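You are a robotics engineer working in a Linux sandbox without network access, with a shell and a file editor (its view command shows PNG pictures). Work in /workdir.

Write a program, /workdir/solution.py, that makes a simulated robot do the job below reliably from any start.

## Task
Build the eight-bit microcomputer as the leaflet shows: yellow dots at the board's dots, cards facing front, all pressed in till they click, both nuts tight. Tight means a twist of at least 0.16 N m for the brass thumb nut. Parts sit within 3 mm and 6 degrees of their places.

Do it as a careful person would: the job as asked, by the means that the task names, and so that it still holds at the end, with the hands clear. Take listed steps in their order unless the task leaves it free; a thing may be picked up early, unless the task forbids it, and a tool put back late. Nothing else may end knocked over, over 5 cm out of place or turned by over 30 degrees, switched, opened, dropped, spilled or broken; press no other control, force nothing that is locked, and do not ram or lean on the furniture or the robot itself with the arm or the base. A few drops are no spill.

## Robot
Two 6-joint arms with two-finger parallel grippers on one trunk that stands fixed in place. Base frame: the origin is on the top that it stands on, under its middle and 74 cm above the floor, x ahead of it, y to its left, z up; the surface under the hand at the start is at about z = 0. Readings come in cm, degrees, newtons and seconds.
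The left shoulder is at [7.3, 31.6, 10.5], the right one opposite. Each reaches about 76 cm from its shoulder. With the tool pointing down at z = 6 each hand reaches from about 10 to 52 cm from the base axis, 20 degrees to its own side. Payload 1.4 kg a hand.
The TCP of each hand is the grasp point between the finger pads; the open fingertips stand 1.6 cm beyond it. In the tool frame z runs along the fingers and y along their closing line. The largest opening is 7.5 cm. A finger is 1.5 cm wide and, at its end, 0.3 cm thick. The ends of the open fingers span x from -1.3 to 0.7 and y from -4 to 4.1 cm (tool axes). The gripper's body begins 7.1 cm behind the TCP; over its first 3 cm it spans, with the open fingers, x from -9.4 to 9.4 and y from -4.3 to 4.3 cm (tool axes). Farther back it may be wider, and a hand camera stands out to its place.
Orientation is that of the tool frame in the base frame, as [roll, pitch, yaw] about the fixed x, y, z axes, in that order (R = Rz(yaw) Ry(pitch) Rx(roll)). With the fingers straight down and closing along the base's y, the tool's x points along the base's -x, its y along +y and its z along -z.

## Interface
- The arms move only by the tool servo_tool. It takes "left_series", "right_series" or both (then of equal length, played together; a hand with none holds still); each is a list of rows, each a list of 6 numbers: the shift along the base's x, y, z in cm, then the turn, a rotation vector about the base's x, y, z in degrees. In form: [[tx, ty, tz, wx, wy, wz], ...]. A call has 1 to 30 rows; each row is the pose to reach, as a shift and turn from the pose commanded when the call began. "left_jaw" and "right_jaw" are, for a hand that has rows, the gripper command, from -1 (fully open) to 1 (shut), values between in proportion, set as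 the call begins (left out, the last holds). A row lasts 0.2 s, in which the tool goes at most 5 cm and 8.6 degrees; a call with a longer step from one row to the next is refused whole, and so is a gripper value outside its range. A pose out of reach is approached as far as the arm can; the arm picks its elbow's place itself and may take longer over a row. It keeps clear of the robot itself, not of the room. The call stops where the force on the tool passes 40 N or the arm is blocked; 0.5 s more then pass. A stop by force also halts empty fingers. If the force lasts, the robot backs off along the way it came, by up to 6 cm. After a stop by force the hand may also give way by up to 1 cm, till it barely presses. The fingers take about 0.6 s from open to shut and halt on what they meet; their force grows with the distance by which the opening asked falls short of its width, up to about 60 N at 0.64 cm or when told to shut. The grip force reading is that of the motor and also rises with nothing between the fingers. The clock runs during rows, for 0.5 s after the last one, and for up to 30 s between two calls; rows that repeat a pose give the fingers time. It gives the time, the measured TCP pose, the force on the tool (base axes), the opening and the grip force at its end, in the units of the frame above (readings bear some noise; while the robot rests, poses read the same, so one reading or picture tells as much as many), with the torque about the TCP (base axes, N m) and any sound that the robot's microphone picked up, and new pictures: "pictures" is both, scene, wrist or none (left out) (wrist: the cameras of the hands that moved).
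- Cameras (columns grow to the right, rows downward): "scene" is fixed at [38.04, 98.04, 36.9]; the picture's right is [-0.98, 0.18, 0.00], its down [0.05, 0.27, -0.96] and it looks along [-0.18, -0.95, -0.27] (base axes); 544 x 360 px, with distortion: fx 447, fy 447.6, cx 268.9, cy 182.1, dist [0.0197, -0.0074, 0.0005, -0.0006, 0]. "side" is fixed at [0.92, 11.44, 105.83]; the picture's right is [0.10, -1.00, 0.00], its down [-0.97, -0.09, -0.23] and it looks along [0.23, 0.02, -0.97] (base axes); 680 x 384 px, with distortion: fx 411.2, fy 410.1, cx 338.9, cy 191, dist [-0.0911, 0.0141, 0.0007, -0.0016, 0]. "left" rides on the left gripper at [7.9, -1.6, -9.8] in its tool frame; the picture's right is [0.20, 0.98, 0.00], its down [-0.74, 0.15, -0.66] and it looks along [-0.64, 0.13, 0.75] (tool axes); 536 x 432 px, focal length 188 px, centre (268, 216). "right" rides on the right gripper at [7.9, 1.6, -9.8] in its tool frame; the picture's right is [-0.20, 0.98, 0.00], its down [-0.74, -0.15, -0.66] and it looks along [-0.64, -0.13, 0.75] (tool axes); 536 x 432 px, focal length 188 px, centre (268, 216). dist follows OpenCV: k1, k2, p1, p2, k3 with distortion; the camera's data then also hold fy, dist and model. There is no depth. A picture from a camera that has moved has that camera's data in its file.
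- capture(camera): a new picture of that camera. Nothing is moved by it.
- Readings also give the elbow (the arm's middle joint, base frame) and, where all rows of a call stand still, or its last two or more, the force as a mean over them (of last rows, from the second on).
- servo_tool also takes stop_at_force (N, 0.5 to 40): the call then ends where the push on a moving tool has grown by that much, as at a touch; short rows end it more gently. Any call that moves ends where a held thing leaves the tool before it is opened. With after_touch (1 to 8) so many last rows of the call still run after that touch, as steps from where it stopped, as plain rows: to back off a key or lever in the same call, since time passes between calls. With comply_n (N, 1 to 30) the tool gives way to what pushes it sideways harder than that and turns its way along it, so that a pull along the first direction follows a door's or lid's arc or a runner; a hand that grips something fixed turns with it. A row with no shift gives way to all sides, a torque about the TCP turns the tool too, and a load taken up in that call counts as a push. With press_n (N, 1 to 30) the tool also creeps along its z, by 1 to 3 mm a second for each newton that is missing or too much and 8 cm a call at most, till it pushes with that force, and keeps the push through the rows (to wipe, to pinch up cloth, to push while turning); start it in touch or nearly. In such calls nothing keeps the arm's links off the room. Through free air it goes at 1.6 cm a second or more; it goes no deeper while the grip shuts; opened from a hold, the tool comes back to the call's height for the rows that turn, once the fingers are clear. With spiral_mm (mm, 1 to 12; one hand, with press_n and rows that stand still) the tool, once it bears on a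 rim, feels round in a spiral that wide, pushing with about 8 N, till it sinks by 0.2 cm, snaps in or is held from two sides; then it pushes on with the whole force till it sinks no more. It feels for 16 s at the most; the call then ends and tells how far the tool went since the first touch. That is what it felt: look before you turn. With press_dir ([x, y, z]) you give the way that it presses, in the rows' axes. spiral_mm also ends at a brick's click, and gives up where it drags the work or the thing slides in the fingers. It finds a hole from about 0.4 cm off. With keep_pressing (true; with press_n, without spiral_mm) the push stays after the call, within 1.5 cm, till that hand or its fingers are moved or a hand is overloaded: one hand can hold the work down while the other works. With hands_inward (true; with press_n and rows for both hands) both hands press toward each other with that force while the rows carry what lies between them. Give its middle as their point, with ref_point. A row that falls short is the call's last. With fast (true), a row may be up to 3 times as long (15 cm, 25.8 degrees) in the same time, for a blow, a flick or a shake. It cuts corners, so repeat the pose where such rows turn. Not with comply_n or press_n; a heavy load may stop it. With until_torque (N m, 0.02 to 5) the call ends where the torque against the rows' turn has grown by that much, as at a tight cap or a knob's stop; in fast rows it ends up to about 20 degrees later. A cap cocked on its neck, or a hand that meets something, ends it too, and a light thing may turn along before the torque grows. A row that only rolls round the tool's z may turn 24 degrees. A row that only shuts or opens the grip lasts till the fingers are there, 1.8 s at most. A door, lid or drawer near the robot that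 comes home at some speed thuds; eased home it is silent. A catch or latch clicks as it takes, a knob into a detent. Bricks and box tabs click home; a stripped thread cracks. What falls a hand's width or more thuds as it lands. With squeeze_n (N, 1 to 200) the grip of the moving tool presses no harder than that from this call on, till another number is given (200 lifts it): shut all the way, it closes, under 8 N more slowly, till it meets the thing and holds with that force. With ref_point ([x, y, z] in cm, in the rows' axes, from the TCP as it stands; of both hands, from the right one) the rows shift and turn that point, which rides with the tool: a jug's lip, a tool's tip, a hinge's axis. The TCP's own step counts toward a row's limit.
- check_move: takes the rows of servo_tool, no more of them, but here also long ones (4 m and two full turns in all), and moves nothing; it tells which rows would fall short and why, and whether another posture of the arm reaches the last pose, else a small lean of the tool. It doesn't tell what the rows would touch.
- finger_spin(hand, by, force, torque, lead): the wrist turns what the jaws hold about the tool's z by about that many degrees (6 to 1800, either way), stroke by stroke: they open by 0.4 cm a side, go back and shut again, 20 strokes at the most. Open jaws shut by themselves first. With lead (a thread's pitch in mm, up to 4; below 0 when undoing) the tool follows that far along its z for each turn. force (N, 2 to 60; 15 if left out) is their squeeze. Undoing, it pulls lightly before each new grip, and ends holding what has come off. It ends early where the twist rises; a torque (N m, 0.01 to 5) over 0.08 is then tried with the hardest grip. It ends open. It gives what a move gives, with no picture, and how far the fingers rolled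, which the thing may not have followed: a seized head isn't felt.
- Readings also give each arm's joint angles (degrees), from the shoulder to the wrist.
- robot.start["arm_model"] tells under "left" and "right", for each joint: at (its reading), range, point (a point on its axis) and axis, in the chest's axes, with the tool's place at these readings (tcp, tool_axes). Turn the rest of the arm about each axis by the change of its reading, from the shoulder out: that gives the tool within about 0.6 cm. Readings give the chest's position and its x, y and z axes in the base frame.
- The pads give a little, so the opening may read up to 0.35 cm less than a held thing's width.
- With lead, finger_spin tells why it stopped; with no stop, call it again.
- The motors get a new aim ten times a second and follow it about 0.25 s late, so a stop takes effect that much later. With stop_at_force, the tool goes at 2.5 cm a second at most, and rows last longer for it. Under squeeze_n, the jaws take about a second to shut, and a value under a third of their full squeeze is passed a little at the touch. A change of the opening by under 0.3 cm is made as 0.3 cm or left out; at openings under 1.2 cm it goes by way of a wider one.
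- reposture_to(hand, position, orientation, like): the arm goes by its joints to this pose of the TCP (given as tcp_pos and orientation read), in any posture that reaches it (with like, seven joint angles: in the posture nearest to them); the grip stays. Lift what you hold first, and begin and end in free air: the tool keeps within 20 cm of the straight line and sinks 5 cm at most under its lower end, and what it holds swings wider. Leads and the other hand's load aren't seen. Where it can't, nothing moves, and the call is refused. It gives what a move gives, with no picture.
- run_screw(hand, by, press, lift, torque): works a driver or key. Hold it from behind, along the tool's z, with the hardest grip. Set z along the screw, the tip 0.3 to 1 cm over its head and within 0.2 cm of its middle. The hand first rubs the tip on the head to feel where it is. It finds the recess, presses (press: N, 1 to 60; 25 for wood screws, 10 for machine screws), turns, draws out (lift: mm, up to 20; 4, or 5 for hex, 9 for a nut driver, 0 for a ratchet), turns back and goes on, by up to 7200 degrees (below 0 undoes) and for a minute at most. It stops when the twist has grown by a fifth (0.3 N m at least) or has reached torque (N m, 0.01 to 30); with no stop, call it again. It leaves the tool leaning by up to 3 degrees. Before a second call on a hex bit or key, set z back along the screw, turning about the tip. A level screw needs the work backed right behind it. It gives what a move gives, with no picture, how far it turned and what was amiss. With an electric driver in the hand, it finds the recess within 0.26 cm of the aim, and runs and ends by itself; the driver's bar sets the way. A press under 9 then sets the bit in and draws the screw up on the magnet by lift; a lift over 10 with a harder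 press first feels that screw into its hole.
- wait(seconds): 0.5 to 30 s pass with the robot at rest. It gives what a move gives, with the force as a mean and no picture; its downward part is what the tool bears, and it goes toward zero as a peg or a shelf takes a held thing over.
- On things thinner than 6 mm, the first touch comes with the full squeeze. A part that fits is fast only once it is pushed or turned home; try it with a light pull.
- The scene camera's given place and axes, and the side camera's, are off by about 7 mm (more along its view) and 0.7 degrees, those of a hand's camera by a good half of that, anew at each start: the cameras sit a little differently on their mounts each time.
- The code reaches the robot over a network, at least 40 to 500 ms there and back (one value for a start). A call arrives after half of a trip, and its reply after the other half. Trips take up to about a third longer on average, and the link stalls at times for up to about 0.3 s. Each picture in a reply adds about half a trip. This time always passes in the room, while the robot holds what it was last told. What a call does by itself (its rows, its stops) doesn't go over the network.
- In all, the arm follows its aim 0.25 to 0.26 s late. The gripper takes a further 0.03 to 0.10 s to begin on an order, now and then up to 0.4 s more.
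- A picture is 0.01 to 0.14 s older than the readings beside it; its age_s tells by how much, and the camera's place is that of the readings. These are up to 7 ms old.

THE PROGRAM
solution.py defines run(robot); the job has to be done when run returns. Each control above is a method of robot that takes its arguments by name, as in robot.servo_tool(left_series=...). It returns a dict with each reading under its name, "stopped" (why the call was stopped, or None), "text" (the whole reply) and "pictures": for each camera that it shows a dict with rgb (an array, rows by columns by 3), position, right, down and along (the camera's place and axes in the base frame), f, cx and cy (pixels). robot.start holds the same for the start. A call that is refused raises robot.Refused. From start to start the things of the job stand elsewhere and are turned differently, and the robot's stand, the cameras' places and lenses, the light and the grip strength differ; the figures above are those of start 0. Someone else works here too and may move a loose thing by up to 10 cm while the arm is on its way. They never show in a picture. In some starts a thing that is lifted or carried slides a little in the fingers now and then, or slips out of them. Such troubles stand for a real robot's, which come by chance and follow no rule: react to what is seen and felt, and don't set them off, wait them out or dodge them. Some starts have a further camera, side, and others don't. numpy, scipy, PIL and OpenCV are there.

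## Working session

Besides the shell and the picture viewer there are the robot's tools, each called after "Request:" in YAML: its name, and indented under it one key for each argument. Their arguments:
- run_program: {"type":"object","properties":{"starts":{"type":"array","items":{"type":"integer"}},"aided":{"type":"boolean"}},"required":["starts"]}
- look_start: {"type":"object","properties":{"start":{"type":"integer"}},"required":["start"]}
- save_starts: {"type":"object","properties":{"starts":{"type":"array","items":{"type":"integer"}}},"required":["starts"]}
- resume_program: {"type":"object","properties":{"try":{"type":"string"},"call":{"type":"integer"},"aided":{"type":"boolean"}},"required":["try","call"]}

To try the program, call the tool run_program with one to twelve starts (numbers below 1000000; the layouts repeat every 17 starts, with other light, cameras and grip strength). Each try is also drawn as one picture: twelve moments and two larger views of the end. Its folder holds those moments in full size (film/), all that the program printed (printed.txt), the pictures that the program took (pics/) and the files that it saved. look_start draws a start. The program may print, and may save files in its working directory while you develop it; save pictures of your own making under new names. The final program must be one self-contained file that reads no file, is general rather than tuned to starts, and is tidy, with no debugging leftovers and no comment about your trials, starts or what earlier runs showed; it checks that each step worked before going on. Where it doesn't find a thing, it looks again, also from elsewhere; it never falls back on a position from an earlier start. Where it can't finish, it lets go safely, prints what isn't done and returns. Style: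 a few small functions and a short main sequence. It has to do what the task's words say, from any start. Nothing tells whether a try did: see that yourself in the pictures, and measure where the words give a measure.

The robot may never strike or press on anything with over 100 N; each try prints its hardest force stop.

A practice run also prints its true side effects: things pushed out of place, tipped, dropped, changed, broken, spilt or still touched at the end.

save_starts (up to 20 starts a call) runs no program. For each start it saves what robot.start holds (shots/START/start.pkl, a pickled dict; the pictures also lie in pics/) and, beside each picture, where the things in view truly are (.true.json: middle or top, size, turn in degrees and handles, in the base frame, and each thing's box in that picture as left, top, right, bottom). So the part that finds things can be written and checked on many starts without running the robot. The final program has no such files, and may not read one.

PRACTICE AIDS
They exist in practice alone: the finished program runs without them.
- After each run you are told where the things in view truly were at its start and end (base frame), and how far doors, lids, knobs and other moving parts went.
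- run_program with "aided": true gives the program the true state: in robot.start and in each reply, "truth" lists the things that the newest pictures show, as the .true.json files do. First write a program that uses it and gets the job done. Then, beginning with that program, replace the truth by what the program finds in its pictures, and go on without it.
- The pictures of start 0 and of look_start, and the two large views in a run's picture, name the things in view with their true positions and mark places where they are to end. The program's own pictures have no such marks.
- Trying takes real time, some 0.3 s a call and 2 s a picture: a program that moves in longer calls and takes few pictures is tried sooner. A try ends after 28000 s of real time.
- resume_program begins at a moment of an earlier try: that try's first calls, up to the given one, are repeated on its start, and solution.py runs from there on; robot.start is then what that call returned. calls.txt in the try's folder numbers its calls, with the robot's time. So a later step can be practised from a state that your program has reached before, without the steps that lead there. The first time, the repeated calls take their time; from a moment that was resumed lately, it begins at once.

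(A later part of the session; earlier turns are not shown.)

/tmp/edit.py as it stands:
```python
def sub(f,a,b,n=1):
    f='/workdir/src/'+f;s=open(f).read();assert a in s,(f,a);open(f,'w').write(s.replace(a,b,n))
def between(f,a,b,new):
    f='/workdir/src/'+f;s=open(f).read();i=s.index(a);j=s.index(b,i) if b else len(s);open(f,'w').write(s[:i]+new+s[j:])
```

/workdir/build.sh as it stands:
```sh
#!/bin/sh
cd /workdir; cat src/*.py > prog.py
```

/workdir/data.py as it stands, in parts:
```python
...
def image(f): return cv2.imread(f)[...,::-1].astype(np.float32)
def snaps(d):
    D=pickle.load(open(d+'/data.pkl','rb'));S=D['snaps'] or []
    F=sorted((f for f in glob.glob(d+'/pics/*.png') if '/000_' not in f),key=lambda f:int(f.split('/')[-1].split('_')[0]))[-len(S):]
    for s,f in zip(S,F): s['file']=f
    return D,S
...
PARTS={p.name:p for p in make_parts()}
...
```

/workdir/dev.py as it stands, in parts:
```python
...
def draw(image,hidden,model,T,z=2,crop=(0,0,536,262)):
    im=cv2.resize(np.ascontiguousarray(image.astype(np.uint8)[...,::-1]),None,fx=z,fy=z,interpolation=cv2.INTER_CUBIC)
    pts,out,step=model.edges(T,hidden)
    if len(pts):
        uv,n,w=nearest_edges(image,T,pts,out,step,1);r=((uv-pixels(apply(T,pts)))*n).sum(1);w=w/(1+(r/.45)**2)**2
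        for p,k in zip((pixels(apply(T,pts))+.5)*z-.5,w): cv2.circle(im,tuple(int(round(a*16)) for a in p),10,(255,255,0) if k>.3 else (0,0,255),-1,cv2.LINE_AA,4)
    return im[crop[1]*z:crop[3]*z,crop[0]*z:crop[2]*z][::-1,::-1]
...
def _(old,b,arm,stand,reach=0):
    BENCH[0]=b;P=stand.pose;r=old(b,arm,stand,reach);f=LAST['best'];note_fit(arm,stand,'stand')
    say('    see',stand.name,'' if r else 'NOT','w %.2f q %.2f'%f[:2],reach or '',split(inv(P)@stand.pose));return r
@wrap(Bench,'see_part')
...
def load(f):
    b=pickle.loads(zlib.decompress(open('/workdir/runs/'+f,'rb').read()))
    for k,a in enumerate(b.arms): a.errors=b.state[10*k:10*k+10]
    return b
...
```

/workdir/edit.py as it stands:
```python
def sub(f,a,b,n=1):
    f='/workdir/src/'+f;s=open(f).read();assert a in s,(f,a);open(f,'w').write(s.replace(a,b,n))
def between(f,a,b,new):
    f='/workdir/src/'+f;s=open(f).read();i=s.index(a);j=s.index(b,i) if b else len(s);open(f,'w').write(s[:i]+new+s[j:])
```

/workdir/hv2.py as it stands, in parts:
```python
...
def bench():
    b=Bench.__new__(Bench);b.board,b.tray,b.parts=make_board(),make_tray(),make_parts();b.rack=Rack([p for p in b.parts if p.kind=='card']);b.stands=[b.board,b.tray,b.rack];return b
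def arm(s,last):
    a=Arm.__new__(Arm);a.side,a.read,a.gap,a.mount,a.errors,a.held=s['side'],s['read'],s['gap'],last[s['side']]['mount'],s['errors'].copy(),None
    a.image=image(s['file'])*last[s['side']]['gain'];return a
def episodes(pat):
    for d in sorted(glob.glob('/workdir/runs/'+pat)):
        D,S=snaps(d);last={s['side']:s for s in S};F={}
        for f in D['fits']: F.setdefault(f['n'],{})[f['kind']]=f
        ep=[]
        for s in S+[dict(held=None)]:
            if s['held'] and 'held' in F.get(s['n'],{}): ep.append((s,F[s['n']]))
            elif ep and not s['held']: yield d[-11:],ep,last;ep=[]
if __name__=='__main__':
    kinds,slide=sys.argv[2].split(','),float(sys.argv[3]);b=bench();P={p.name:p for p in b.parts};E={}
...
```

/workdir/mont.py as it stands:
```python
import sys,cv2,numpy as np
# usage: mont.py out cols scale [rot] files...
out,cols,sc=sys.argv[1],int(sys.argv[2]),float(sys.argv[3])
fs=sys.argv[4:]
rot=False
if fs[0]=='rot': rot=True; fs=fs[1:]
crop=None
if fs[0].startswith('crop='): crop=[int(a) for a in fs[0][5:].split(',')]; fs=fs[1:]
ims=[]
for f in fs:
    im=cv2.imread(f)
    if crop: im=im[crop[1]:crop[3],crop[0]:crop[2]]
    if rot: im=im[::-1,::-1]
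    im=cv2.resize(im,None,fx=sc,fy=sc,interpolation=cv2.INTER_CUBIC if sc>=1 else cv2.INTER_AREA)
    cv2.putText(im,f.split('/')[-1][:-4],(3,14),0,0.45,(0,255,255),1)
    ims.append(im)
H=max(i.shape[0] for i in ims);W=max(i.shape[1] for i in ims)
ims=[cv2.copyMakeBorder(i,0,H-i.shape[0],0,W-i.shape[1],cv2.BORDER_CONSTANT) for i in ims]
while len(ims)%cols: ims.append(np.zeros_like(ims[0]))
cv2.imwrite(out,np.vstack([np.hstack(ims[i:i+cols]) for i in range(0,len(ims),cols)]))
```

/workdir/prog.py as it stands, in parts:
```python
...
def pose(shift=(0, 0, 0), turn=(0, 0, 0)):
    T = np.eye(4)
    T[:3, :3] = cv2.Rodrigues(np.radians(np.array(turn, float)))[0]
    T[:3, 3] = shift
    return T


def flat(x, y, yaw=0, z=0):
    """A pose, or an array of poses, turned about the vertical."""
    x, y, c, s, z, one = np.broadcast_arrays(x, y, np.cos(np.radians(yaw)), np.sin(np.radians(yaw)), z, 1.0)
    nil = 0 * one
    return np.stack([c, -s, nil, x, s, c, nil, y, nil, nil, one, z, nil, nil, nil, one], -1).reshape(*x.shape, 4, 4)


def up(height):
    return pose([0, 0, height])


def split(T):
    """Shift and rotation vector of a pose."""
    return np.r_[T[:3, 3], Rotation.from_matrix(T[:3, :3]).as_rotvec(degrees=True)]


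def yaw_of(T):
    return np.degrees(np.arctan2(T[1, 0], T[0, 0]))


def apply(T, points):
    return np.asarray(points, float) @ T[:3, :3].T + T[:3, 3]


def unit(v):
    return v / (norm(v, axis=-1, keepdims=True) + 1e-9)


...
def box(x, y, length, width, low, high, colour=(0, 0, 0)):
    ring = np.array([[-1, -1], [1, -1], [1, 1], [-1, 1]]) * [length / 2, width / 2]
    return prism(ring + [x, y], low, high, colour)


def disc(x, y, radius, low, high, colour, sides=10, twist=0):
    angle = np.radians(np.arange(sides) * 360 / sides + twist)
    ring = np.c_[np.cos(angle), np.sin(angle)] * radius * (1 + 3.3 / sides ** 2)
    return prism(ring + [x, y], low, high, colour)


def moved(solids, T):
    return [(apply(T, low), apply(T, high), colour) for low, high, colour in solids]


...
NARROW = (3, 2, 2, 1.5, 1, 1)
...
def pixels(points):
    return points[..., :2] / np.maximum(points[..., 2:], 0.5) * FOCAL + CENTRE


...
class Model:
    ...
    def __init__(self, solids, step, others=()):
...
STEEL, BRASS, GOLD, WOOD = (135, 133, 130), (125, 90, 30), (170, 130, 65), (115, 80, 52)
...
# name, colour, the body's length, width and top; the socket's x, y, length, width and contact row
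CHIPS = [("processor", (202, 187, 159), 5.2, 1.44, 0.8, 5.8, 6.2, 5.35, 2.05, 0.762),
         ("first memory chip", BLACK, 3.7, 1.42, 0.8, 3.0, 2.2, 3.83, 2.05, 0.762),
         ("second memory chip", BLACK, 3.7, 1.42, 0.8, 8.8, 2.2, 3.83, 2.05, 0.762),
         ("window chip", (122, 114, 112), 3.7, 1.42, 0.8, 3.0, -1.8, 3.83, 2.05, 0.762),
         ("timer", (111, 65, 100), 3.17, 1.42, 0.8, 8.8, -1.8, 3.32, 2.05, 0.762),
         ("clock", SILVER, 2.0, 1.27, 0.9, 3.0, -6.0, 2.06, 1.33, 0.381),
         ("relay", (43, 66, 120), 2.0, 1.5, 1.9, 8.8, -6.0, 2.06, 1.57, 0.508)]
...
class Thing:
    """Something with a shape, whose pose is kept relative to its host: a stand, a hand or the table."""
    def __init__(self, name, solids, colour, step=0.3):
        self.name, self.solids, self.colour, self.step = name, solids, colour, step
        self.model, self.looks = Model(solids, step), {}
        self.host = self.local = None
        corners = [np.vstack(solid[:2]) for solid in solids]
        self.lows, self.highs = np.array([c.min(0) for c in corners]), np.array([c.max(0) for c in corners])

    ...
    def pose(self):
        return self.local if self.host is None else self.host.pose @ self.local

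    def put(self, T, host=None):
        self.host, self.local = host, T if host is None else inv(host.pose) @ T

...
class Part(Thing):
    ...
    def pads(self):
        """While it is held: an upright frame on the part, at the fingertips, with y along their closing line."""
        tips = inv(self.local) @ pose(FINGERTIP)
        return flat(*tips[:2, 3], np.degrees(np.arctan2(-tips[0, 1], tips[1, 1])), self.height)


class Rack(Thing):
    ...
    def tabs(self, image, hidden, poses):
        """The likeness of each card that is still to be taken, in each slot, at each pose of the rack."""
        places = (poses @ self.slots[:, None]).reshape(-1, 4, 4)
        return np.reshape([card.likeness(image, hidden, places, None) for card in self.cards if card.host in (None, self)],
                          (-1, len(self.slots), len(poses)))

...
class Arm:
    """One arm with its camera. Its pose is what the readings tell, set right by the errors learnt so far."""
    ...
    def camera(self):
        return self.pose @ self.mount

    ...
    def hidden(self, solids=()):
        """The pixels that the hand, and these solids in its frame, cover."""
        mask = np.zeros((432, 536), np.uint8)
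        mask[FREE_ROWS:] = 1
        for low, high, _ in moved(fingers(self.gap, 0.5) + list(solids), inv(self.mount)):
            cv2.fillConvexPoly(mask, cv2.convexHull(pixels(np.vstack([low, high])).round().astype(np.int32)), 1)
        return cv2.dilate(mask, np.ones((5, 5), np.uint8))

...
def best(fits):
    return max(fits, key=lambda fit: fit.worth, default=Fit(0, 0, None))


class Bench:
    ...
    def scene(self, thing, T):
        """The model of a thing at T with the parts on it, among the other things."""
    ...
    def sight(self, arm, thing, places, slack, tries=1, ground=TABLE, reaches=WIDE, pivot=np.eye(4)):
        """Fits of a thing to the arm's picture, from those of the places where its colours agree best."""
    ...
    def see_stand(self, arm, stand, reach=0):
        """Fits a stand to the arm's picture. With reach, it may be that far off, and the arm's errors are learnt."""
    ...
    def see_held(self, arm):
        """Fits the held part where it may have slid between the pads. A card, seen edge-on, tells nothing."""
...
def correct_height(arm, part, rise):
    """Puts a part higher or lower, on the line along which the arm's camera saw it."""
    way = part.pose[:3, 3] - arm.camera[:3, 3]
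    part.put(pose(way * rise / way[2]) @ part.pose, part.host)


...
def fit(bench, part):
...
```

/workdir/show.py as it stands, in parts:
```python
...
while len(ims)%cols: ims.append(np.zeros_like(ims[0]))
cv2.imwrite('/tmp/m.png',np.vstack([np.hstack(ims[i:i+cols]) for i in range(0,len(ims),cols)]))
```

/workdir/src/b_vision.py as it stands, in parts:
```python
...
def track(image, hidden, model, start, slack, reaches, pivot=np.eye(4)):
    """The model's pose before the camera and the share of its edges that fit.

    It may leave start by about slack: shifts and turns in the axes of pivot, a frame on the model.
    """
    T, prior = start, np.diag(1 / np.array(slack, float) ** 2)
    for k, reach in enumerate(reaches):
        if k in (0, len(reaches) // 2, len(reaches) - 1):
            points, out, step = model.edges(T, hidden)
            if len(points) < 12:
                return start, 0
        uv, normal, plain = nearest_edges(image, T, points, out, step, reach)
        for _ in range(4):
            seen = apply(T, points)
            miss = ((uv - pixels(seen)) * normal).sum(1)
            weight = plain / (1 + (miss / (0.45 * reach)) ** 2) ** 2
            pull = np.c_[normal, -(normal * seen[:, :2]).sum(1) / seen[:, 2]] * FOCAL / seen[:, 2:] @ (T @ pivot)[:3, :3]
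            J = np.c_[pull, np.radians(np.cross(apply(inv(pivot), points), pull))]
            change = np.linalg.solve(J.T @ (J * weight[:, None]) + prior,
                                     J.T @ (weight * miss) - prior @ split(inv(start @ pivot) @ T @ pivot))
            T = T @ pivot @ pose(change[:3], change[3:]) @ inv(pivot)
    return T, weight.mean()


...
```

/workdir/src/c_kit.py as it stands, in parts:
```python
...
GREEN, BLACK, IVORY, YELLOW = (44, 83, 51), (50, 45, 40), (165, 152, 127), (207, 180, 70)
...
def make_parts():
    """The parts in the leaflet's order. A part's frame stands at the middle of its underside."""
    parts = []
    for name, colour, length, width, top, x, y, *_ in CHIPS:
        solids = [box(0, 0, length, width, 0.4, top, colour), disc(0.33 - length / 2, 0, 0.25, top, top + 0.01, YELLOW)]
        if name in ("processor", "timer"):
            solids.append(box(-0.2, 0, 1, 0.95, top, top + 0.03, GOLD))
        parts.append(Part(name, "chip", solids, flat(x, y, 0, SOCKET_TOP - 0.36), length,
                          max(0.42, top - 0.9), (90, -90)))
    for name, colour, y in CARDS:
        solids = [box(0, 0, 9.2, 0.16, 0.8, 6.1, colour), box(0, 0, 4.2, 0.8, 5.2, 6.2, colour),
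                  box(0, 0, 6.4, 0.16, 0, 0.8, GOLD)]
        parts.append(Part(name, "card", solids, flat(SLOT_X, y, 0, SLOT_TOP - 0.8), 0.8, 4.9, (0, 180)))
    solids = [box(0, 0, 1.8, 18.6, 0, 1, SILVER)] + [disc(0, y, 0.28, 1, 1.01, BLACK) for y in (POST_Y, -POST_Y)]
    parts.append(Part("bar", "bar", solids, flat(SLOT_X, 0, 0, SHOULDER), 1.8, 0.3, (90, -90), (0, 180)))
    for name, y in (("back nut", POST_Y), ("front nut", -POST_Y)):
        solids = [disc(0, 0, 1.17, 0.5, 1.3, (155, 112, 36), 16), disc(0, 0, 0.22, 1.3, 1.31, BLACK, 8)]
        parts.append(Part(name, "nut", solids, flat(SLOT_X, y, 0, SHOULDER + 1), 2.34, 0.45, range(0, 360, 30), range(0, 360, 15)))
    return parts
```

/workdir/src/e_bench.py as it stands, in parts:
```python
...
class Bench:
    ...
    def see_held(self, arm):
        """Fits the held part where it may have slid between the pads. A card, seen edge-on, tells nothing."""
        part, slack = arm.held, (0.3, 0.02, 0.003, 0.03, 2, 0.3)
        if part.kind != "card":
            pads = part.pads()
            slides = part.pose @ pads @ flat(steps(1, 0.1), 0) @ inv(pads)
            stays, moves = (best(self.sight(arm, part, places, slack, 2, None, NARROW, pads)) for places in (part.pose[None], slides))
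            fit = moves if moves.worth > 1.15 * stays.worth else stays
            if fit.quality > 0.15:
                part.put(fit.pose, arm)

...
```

```bash
cd /workdir && python - <<'E'
from edit import *
sub('b_vision.py','''    """The model's pose before the camera and the share of its edges that fit.

    It may leave start by about slack: shifts and turns in the axes of pivot, a frame on the model.
    """''','''    """The model's pose before the camera, and the share of its edges that fit, both lengthwise and crosswise.

    It may leave start by about slack: shifts and turns in the axes of pivot, a frame on the model.
    """''')
sub('b_vision.py','''    return T, weight.mean()''','''    telling = unit(pull)[:, :2] ** 2 + 0.001
    return T, np.sqrt(np.prod(weight @ telling / telling.sum(0)))''')
sub('e_bench.py','(0.3, 0.02, 0.003, 0.03, 2, 0.3)','(0.3, 0.02, 0.003, 0.03, 0.03, 0.3)')
sub('c_kit.py','disc(0, y, 0.28, 1, 1.01, BLACK) for','disc(0, y, 0.28, 1, 1.01, BLACK, 20) for')
E
./build.sh; export OMP_NUM_THREADS=1; python hv2.py '028_*' chip,bar,nut 0 > /tmp/h0.txt & python hv2.py '028_*' chip,bar,nut 0.6 > /tmp/h1.txt; wait; cat /tmp/h0.txt; echo; cat /tmp/h1.txt
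```

```text
028_start73 timer -0.06/-0.02 -0.11/-0.05 -0.20/-0.04 -0.14/-0.06 -0.08/-0.04 -0.14/-0.02 -0.17/-0.02
028_start73 clock -0.16/-0.02 -0.09/-0.00 -0.17/-0.06 -0.11/-0.02 -0.15/+0.01 -0.11/-0.00 -0.18/-0.06
028_start75 processo -0.05/-0.04 -0.18/-0.05 -0.17/+0.04 -0.14/-0.07 -0.20/+0.01 -0.13/-0.07 -0.17/+0.03
028_start80 second m -0.08/+0.05 -0.09/+0.03 -0.08/+0.01 -0.17/+0.04 -0.10/+0.01 -0.14/-0.01 -0.15/+0.04
028_start80 window c -0.06/+0.09 -0.09/-0.01 -0.15/+0.08 -0.06/+0.06 -0.11/+0.05 -0.17/+0.01 -0.09/+0.05
028_start80 timer -0.06/+0.07 -0.16/+0.05 -0.11/+0.03 -0.13/+0.03 -0.23/-0.03 -0.17/-0.04 -0.09/+0.03
028_start82 timer -0.03/+0.02 +0.00/-0.03 -0.10/+0.02 -0.16/+0.01 -0.11/-0.01 -0.16/+0.04 -0.19/+0.01
028_start84 bar +0.03/-0.11 +0.03/-0.08 +0.11/+0.00 +0.08/-0.07 +0.19/-0.14 +0.17/-0.12 +0.21/-0.12
processor 44 mean [-0.07 -0.02] rms [0.09 0.05]
first memory chip 32 mean [-0.01 -0.01] rms [0.06 0.05]
second memory chip 24 mean [-0.05  0.  ] rms [0.08 0.04]
window chip 24 mean [-0.09  0.01] rms [0.1  0.03]
timer 36 mean [-0.08 -0.  ] rms [0.11 0.04]
clock 20 mean [-0.04 -0.01] rms [0.09 0.04]
relay 20 mean [-0.    0.02] rms [0.04 0.05]
bar 13 mean [ 0.06 -0.07] rms [0.1  0.09]
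back nut 4 mean [ 0.04 -0.04] rms [0.05 0.05]

028_start68 bar +0.01/-0.07 +0.00/-0.02 +0.18/-0.06 -0.18/-0.10 -0.11/-0.11 +0.16/-0.05 +0.16/-0.10
028_start73 timer -0.06/-0.02 -0.11/-0.05 -0.20/-0.04 -0.14/-0.06 -0.08/-0.04 -0.14/-0.02 -0.17/-0.02
028_start73 clock -0.16/-0.02 -0.09/-0.00 -0.17/-0.06 -0.11/-0.02 -0.15/+0.01 -0.11/-0.00 -0.18/-0.06
028_start73 bar +0.07/+0.07 +0.06/+0.06 +0.13/+0.03 +0.25/+0.00 +0.23/-0.02 +0.18/-0.02 +0.18/-0.01
028_start75 processo -0.05/-0.04 -0.18/-0.05 -0.17/+0.04 -0.14/-0.07 -0.20/+0.01 -0.13/-0.07 -0.17/+0.03
028_start80 second m -0.08/+0.05 -0.09/+0.03 -0.08/+0.01 -0.17/+0.04 -0.10/+0.01 -0.14/-0.01 -0.15/+0.04
028_start80 window c -0.06/+0.09 -0.09/-0.01 -0.15/+0.08 -0.06/+0.06 -0.11/+0.05 -0.17/+0.00 -0.09/+0.05
028_start80 timer -0.06/+0.07 -0.16/+0.05 -0.11/+0.03 -0.13/+0.04 -0.23/-0.03 -0.17/-0.04 -0.09/+0.03
028_start82 timer -0.03/+0.02 +0.00/-0.03 -0.10/+0.02 -0.16/+0.01 -0.11/-0.01 -0.16/+0.04 -0.19/+0.01
028_start84 bar +0.03/-0.11 +0.03/-0.08 +0.11/+0.00 +0.08/-0.07 +0.19/-0.14 +0.17/-0.12 +0.21/-0.12
processor 44 mean [-0.07 -0.02] rms [0.09 0.05]
first memory chip 32 mean [-0.01 -0.01] rms [0.06 0.05]
second memory chip 24 mean [-0.05  0.  ] rms [0.08 0.04]
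window chip 24 mean [-0.09  0.01] rms [0.1  0.03]
timer 36 mean [-0.08 -0.  ] rms [0.11 0.04]
clock 20 mean [-0.04 -0.01] rms [0.09 0.04]
relay 20 mean [-0.    0.02] rms [0.04 0.05]
bar 13 mean [ 0.12 -0.07] rms [0.17 0.09]
back nut 4 mean [ 0.04 -0.04] rms [0.05 0.05]
```

```bash
cd /workdir && cat > t12.py <<'E'
from hv2 import *
from dev import draw
b=bench();P={p.name:p for p in b.parts};ims=[]
for d,ep,last in episodes('028_*'):
    part=P[ep[0][0]['held'][0]]
    if (d[-2:],part.name[:4]) not in [('73','time'),('73','cloc'),('75','proc'),('80','wind'),('80','seco'),('71','proc'),('82','time'),('84','rela')] or any(i[0]==(d,part.name) for i in ims): continue
    s,f=ep[0];a=arm(s,last)
    for p in b.parts: p.host=p.local=None
    b.board.put(a.camera@f['stand']['T'])
    for n,L in f['stand']['on'].items(): P[n].host,P[n].local=b.board,L
    part.host,part.local,a.held=a,s['held'][1],part
    b.see_held(a);T=inv(a.camera)@part.pose;c=pixels(T[:3,3]).astype(int)
    crop=(c[0]-50,c[1]-18,c[0]+50,c[1]+24)
    im=draw(a.image.clip(0,255),a.hidden(),b.scene(part,part.pose),T,z=8,crop=crop)
    ims.append(((d,part.name),np.ascontiguousarray(im)))
cv2.imwrite('/tmp/m.png',np.vstack([np.hstack([i[1] for i in ims[k:k+2]]) for k in range(0,len(ims)-1,2)]))
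E
python t12.py
```

```text
(no output)
```

View /tmp/m.png

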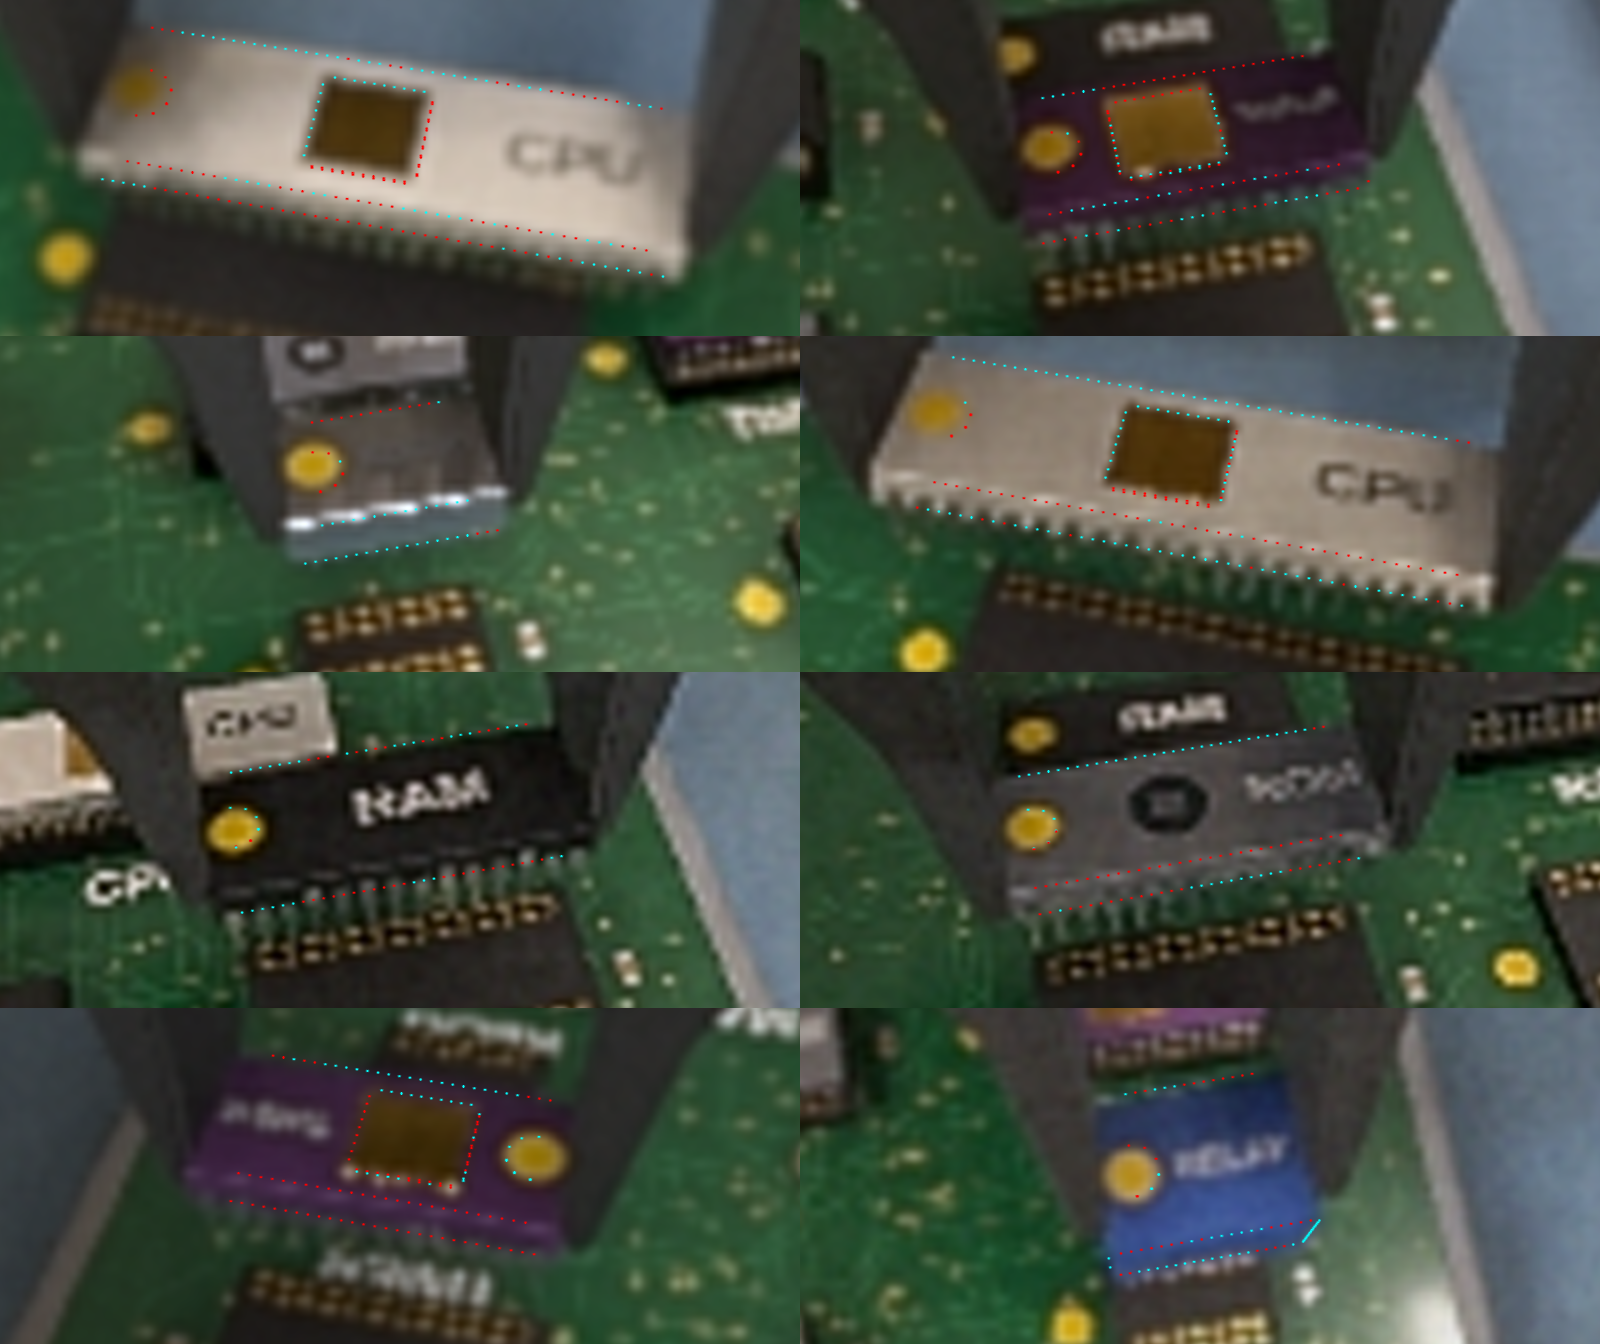

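```bash
cd /workdir && cat > hv3.py <<'E'
import sys
from hv2 import *
import prog
def truec(truth,part):
    B=[t for t in truth or [] if 'main' in t['name']]
    if not B: return None
    S=flat(*B[0]['centre'][:2],B[0]['yaw'])@part.seat
    w=part.name.split();key=w[-2] if w[-1]=='chip' else w[-1]
    C=[t for t in truth if key in t['name']]
    if not C: return None
    c=min(C,key=lambda t:norm(t['centre'][:2]-S[:2,3]))
    return apply(inv(S),c['centre'])
EP=[]
for d,ep,last in episodes(sys.argv[1]):
    if PARTS[ep[0][0]['held'][0]].kind=='chip' and len(ep)>=5: EP.append((d,ep[0][0]['held'],[(arm(s,last),f['stand'],s['truth']) for s,f in ep[:7]]))
def test(mod):
    b=bench();P={p.name:p for p in b.parts};E={}
    for p in b.parts[:7]:
        mod(p);Thing.__init__(p,p.name,p.solids,p.colour,p.step)
    for d,(name,local),ep in EP:
        part=P[name];mid=[0,0,part.top/2]
        def setup(a,f,local):
            for p in b.parts: p.host=p.local=None
            b.board.put(a.camera@f['T'])
            for n,L in f['on'].items(): P[n].host,P[n].local=b.board,L
            part.host,part.local,a.held=a,local,part
        rel=lambda:apply(inv(b.board.pose@part.seat)@part.pose,mid)
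        dz=[]
        for a,f,t in ep:
            setup(a,f,local);tr=truec(t,part)
            if tr is not None: dz.append(tr[2]-rel()[2])
        correct_height(a,part,np.median(dz));local=part.local
        for k,(a,f,t) in enumerate(ep):
            setup(a,f,local);tr=truec(t,part)
            if tr is None or k<3: continue
            fit=best(b.sight(a,part,part.pose[None],(0.3, 0.02, 0.003, 0.03, 0.03, 0.3),1,None,NARROW,part.pads()));part.put(fit.pose,a);local=part.local
            E.setdefault(name[:4] if 'mem' not in name else 'mem',[]).append(np.r_[(rel()-tr)[:2]@(part.seat@part.pads())[:2,:2],fit.quality])
    return ' | '.join('%s %+.3f %.3f q%.2f'%(n,np.mean(e,0)[0],np.std(e,0)[0],np.mean(e,0)[2]) for n,e in E.items())
def body(dlow=0,dw=0,dtop=0,lid=1):
    def mod(p):
        lo,hi,c=p.solids[0];lo,hi=lo.copy(),hi.copy();lo[:,2]+=dlow;hi[:,2]+=dtop
        for r in(lo,hi): r[:,1]+=np.sign(r[:,1])*dw/2
        p.solids=[(lo,hi,c)]+moved(p.solids[1:],up(dtop))
        if len(p.solids)>2: t=p.solids[2][0][0,2];p.solids[2]=box(-.2,0,lid,.95*lid,t,t+.03,GOLD)
    return mod
if __name__=='__main__':
  for kw in eval(sys.argv[2]): print(kw,test(body(**kw)),flush=True)
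E
export OMP_NUM_THREADS=1; python hv3.py '028_*' '[{},dict(dlow=.06),dict(dlow=.12),dict(dlow=.18),dict(dw=.08)]' > /tmp/h0.txt & python hv3.py '028_*' '[dict(dw=-.08),dict(dtop=.05),dict(lid=1.08),dict(lid=.92),dict(dlow=.08,dw=-.05)]' > /tmp/h1.txt; wait; cat /tmp/h0.txt /tmp/h1.txt
```

```text
{} proc -0.038 0.046 q0.43 | mem -0.015 0.063 q0.62 | wind -0.071 0.045 q0.34 | time -0.057 0.082 q0.38 | cloc -0.052 0.036 q0.42 | rela -0.005 0.063 q0.49
{'dlow': 0.06} proc -0.053 0.042 q0.41 | mem -0.017 0.062 q0.64 | wind -0.089 0.048 q0.30 | time -0.057 0.086 q0.35 | cloc -0.064 0.042 q0.35 | rela -0.018 0.070 q0.46
{'dlow': 0.12} proc -0.049 0.051 q0.39 | mem -0.021 0.059 q0.66 | wind -0.110 0.073 q0.26 | time -0.050 0.085 q0.34 | cloc -0.049 0.049 q0.33 | rela -0.034 0.079 q0.44
{'dlow': 0.18} proc -0.021 0.060 q0.38 | mem -0.027 0.056 q0.67 | wind -0.066 0.080 q0.31 | time -0.051 0.084 q0.34 | cloc -0.040 0.047 q0.33 | rela -0.054 0.091 q0.40
{'dw': 0.08} proc -0.029 0.047 q0.44 | mem -0.053 0.069 q0.50 | wind -0.045 0.042 q0.42 | time -0.036 0.064 q0.41 | cloc -0.027 0.034 q0.52 | rela +0.013 0.075 q0.48
{'dw': -0.08} proc -0.046 0.066 q0.36 | mem +0.012 0.059 q0.65 | wind -0.116 0.055 q0.28 | time -0.076 0.098 q0.37 | cloc -0.081 0.046 q0.35 | rela -0.022 0.070 q0.43
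{'dtop': 0.05} proc -0.061 0.050 q0.43 | mem -0.066 0.065 q0.61 | wind -0.090 0.038 q0.39 | time -0.076 0.070 q0.39 | cloc -0.059 0.037 q0.49 | rela -0.016 0.067 q0.49
{'lid': 1.08} proc -0.043 0.045 q0.27 | mem -0.015 0.063 q0.62 | wind -0.071 0.045 q0.34 | time -0.066 0.075 q0.29 | cloc -0.052 0.036 q0.42 | rela -0.005 0.063 q0.49
{'lid': 0.92} proc -0.032 0.047 q0.37 | mem -0.015 0.063 q0.62 | wind -0.071 0.045 q0.34 | time -0.061 0.089 q0.30 | cloc -0.052 0.036 q0.42 | rela -0.005 0.063 q0.49
{'dlow': 0.08, 'dw': -0.05} proc -0.044 0.071 q0.36 | mem -0.002 0.058 q0.69 | wind -0.134 0.086 q0.24 | time -0.063 0.102 q0.34 | cloc -0.089 0.055 q0.29 | rela -0.042 0.089 q0.44
```

```bash
cd /workdir && export OMP_NUM_THREADS=1; python hv3.py '028_*' '[dict(dw=.12),dict(dw=.16),dict(dw=.2),dict(dw=.1,dlow=-.06)]' > /tmp/h0.txt & python hv3.py '028_*' '[dict(dw=.1,dlow=.06),dict(dw=.1,dlow=.12),dict(dw=.1,dtop=.04),dict(dw=.1,dtop=-.04)]' > /tmp/h1.txt; wait; cat /tmp/h0.txt /tmp/h1.txt; python - <<'E'
import pickle
L=pickle.load(open('/workdir/layouts.pkl','rb'))
for t in L[0]: print(t['name'],t.get('size'),t.get('foot_top_z'))
E
```

```text
{'dw': 0.12} proc -0.010 0.047 q0.40 | mem -0.080 0.068 q0.44 | wind -0.031 0.057 q0.38 | time -0.025 0.058 q0.42 | cloc -0.009 0.034 q0.55 | rela +0.026 0.082 q0.46
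{'dw': 0.16} proc +0.016 0.045 q0.38 | mem -0.101 0.075 q0.38 | wind -0.012 0.055 q0.35 | time -0.045 0.118 q0.41 | cloc +0.012 0.034 q0.57 | rela +0.043 0.092 q0.46
{'dw': 0.2} proc -0.018 0.119 q0.36 | mem -0.106 0.107 q0.33 | wind +0.016 0.070 q0.33 | time -0.040 0.117 q0.41 | cloc +0.031 0.033 q0.57 | rela +0.054 0.092 q0.44
{'dw': 0.1, 'dlow': -0.06} proc -0.025 0.051 q0.38 | mem -0.070 0.069 q0.45 | wind -0.031 0.043 q0.38 | time -0.056 0.116 q0.40 | cloc +0.027 0.064 q0.47 | rela +0.029 0.079 q0.46
{'dw': 0.1, 'dlow': 0.06} proc -0.038 0.048 q0.43 | mem -0.059 0.070 q0.49 | wind -0.055 0.047 q0.39 | time -0.035 0.066 q0.40 | cloc -0.045 0.037 q0.47 | rela +0.013 0.084 q0.47
{'dw': 0.1, 'dlow': 0.12} proc -0.053 0.051 q0.42 | mem -0.046 0.082 q0.52 | wind -0.080 0.047 q0.35 | time -0.029 0.066 q0.38 | cloc -0.051 0.048 q0.38 | rela -0.006 0.087 q0.46
{'dw': 0.1, 'dtop': 0.04} proc -0.053 0.052 q0.38 | mem -0.110 0.068 q0.45 | wind -0.064 0.043 q0.41 | time -0.050 0.054 q0.43 | cloc -0.031 0.041 q0.51 | rela +0.006 0.085 q0.45
{'dw': 0.1, 'dtop': -0.04} proc -0.002 0.046 q0.44 | mem -0.020 0.072 q0.48 | wind -0.004 0.072 q0.38 | time -0.012 0.069 q0.39 | cloc -0.002 0.036 q0.50 | rela +0.039 0.076 q0.48
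green main board [25.6, 19.2, 9.8] [0.0, 9.8]
hold-down bar [1.8, 18.6, 1.0] [0.0, 1.0]
white processor chip [5.2, 1.6, 0.8] [0.4, 1.2]
black memory chip [3.7, 1.6, 0.8] [0.4, 1.2]
black memory chip [3.7, 1.6, 0.8] [0.4, 1.2]
grey window chip [3.7, 1.6, 0.8] [0.4, 1.2]
purple timer chip [3.2, 1.6, 0.8] [0.4, 1.2]
silver clock module [2.0, 1.3, 0.9] [0.4, 1.3]
blue relay [2.0, 1.5, 1.9] [0.4, 2.3]
red circuit card [9.2, 0.8, 6.2] [0.8, 7.0]
yellow circuit card [9.2, 0.8, 6.2] [0.8, 7.0]
blue circuit card [9.2, 0.8, 6.2] [0.8, 7.0]
white circuit card [9.2, 0.8, 6.2] [0.8, 7.0]
black circuit card [9.2, 0.8, 6.2] [0.8, 7.0]
brass thumb nut [2.4, 2.4, 1.3] [0.4, 1.7]
brass thumb nut [2.4, 2.4, 1.3] [0.4, 1.7]
```

```bash
cd /workdir && python - <<'E'
from edit import *
sub('c_kit.py','5.2, 1.44, 0.8','5.2, 1.53, 0.8')
sub('c_kit.py','BLACK, 3.7, 1.42','BLACK, 3.7, 1.38',2)
sub('c_kit.py','112), 3.7, 1.42','112), 3.7, 1.52')
sub('c_kit.py','3.17, 1.42','3.17, 1.53')
sub('c_kit.py','2.0, 1.27, 0.9','2.0, 1.4, 0.9')
E
./build.sh; cat > sv.py <<'E'
# replays see_stand on logged pictures from the consensus pose; args: pattern stand reach every [shift]
import sys
from hv2 import *
import prog
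pat,name,reach,every=sys.argv[1],sys.argv[2],float(sys.argv[3]),int(sys.argv[4]);shift=float(sys.argv[5]) if len(sys.argv)>5 else 0
b=bench();P={p.name:p for p in b.parts};stand=getattr(b,name);b.learn=lambda *a:None
old=prog.best;L={}
def spy(f): L['b']=old(f);L['all']=f;return L['b']
prog.best=spy;rng=np.random.default_rng(0);out=[]
for d in sorted(glob.glob('/workdir/runs/'+pat)):
    D,S=snaps(d);last={s['side']:s for s in S};S={s['n']:s for s in S};F=[f for f in D['fits'] if f['name']==name]
    def cam(f): a=Arm.__new__(Arm);s=S[f['n']];a.side,a.read,a.mount,a.errors=s['side'],s['read'],last[s['side']]['mount'],s['errors'];return a.camera
    F=[f for f in F if f['n']>40];Ts=np.array([cam(f)@f['T'] for f in F])
    for k,f in list(enumerate(F))[::every]:
        near=Ts[max(k-6,0):k+7];M=np.median(near,0);mid=flat(*M[:2,3],yaw_of(M))
        s=S[f['n']];a=arm(s,last)
        for p in b.parts: p.host=p.local=None
        ang=rng.uniform(0,7)
        stand.put(mid@flat(shift*np.cos(ang),shift*np.sin(ang)) if reach else Ts[k]@flat(*rng.normal(0,.12,2)))
        for n,T in f['on'].items(): P[n].host,P[n].local=stand,T
        if s['held']: a.held=P[s['held'][0]];a.held.host,a.held.local=a,s['held'][1]
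        ok=b.see_stand(a,stand,reach);fit=L['b'];e=split(inv(mid)@fit.pose) if fit.pose is not None else np.zeros(6)
        bad=norm(e[:2])>1.5 or norm(e[3:])>4
        out.append((fit.quality,fit.worth,bad,ok))
        if bad or not ok: print(d[-2:],f['n'],'ok' if ok else 'NOT','BAD' if bad else '','w %.2f q %.2f'%fit[:2],e,'was q %.2f'%f['q'],flush=True)
o=np.array(out);print(name,len(o),'good q pct',np.percentile(o[o[:,2]==0,0],[0,2,10,50,90]),'bad q',np.sort(o[o[:,2]==1,0]))
E
export OMP_NUM_THREADS=1; (python sv.py '028_*' tray 3 1; python sv.py '028_*' board 0 12 )> /tmp/h0.txt & (python sv.py '028_*' rack 3 1;python sv.py '028_*' board 3 25) > /tmp/h1.txt; wait; cat /tmp/h0.txt /tmp/h1.txt
```

```text
71 57 NOT BAD w 0.17 q 0.13 [ 0.26 -4.98 -0.41 -0.01  3.24  0.05] was q 0.18
71 97 NOT BAD w 0.24 q 0.21 [ 0.25 -3.01 -0.18 -0.29  4.34 -0.05] was q 0.23
71 99 NOT BAD w 0.15 q 0.12 [-0.07 -5.08 -0.33 -0.14  2.82 -0.27] was q 0.14
71 104 ok BAD w 0.23 q 0.28 [-0.18  1.72  0.32  2.43  1.21 -0.98] was q 0.22
71 106 NOT BAD w 0.23 q 0.16 [-0.55 -3.15 -0.14 -0.43 -4.43 -0.13] was q 0.21
71 108 NOT BAD w 0.21 q 0.14 [ 0.02  0.51 -0.2  -0.26  5.28  0.25] was q 0.20
71 110 NOT BAD w 0.16 q 0.12 [-0.61 -2.99 -0.14 -0.29 -3.75 -0.21] was q 0.13
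71 112 NOT BAD w 0.21 q 0.21 [ 0.29  1.6   0.47  4.1   2.43 -2.15] was q 0.23
82 53 ok BAD w 0.23 q 0.23 [ 0.79 -1.32  0.19 -0.38 -1.25  1.69] was q 0.42
tray 180 good q pct [0.23 0.26 0.3  0.38 0.55] bad q [0.12 0.12 0.13 0.14 0.16 0.21 0.21 0.23 0.28]
80 520 ok BAD w 0.30 q 0.50 [ 0.18  0.01  1.22  0.02 -5.17 -0.23] was q 0.54
84 296 NOT  w 0.17 q 0.16 [-0.    0.18  0.11 -0.93  0.8  -1.6 ] was q 0.50
board 91 good q pct [0.16 0.31 0.36 0.45 0.51] bad q [0.5]
82 41 NOT  w 0.18 q 0.17 [-0.69 -0.67  0.26 -0.5  -0.3   1.91] was q 0.25
84 533 NOT  w 0.18 q 0.21 [ 0.39  0.27  0.27 -2.06  0.56 -0.18] was q 0.21
rack 88 good q pct [0.17 0.22 0.26 0.39 0.53] bad q []
board 46 good q pct [0.31 0.32 0.37 0.46 0.5 ] bad q []
```

```bash
cd /workdir && cat > t13.py <<'E'
from hv2 import *
import prog
b=bench();P={p.name:p for p in b.parts};R=b.rack
LAY=pickle.load(open('layouts.pkl','rb'))
for d in sorted(glob.glob('runs/028_*')):
    D,S=snaps(d);last={s['side']:s for s in S};S={s['n']:s for s in S};L=LAY[int(d.split('start')[1])%17];row=[]
    for f in D['fits']:
        if f['name']!='rack' or not f['on']: continue
        s=S[f['n']];a=arm(s,last)
        for c in R.cards: c.host=R if c.name in f['on'] else b.board
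        cards=[c for c in R.cards if c.host is R];T=a.camera@f['T']
        true=[np.argmin(norm((T@R.slots)[:,:2,3]-[t for t in L if c.name.split()[0]+' circ' in t['name']][0]['centre'][:2],axis=1)) for c in cards]
        sc=np.log(R.tabs(a.image,a.hidden(),f['T'][None])[...,0]);got=linear_sum_assignment(-sc)[1]
        tot=sc[range(len(cards)),true].sum();alt=[]
        for i,t in enumerate(true):
            s2=sc.copy();s2[i,t]=-99;r,c=linear_sum_assignment(-s2);alt.append(tot-s2[r,c].sum())
        row.append('%d:%+.1f'%(f['n'],min(alt)))
    print(d[-2:],' '.join(row))
E
python t13.py
```

```text
68 37:+1.4 12:+1.5 14:+1.1 41:+1.8 14:+1.0 12:+1.6 548:+0.8 550:+0.9 552:+0.8 556:-6.8 596:+0.1 598:-2.3 604:-2.2 641:+0.2 643:-1.5 645:-2.2 647:-1.8 690:-3.7 692:-3.6 695:-4.0 699:-1.9 744:-2.6 746:-1.9 748:-2.2 750:-1.9
70 39:+1.3 10:+0.0 12:+1.2 14:+0.2 43:+1.2 14:+0.2 12:+1.2 10:+0.0
71 37:-1.2 10:-5.0 12:-1.2 14:-1.4 41:-1.2 14:-1.4 12:-1.2 10:-5.1
73 37:+1.5 12:+1.7 14:+1.5 41:+1.4 14:+1.5 12:+1.7 490:+1.2 492:+1.1 496:+1.2 500:+1.1 542:+0.8 544:+0.7 546:+1.0 579:+0.6 581:+0.5 585:+0.6 588:+0.5 627:+1.7 629:-5.0 633:-4.4 635:-4.4 678:+1.6 680:+1.7 685:+0.3
74 37:-1.6 10:+0.0 12:+1.0 14:-1.0 41:-1.0 14:+0.8 12:+1.0 10:+0.0 1180:+1.0 1182:+0.9 1186:+0.6 1191:+0.7
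75 35:+0.8 14:+1.2 39:+0.9 14:+1.2 41:+1.0
80 32:+1.2 10:+1.1 12:+0.7 14:+1.2 36:+1.3 14:+1.5 12:+0.7 10:+1.1
82 35:+1.0 10:+0.8 12:+1.0 14:+0.6 41:+1.2 14:+0.6 12:+1.0 10:+0.8 763:+1.0 765:+1.1 769:+1.1 773:+1.1 842:+1.0 844:+0.6 847:+0.3 849:+0.5 899:+0.8 901:-0.2 903:-0.5 951:+1.2 953:+0.3 958:-0.1 1025:+1.0 1027:+1.7 1030:+0.9 1032:+0.8
84 34:+0.8 10:+1.4 12:+0.7 14:+1.0 38:+0.9 14:+1.0 12:+0.7 10:+1.4 8:+0.0 514:+0.9 516:+0.8 519:+1.2 527:+0.5 531:+0.6 533:+1.6 541:+0.5 545:+0.6 547:+0.8 550:+0.7 597:-0.0 599:+0.3 601:+0.5 647:+0.2 649:+0.0 652:-0.2 701:+1.3 703:+1.1 706:+1.1 767:+2.2 769:+0.9 771:+0.6
```

```bash
cd /workdir && python show.py 028_start68 z=1.4 556 598 690 744; cp /tmp/m.png /tmp/a.png; python show.py 028_start71 z=1.4 37 41 10 14; python mont.py /tmp/m.png 1 1 /tmp/a.png /tmp/m.png
```

```text
(no output)
```

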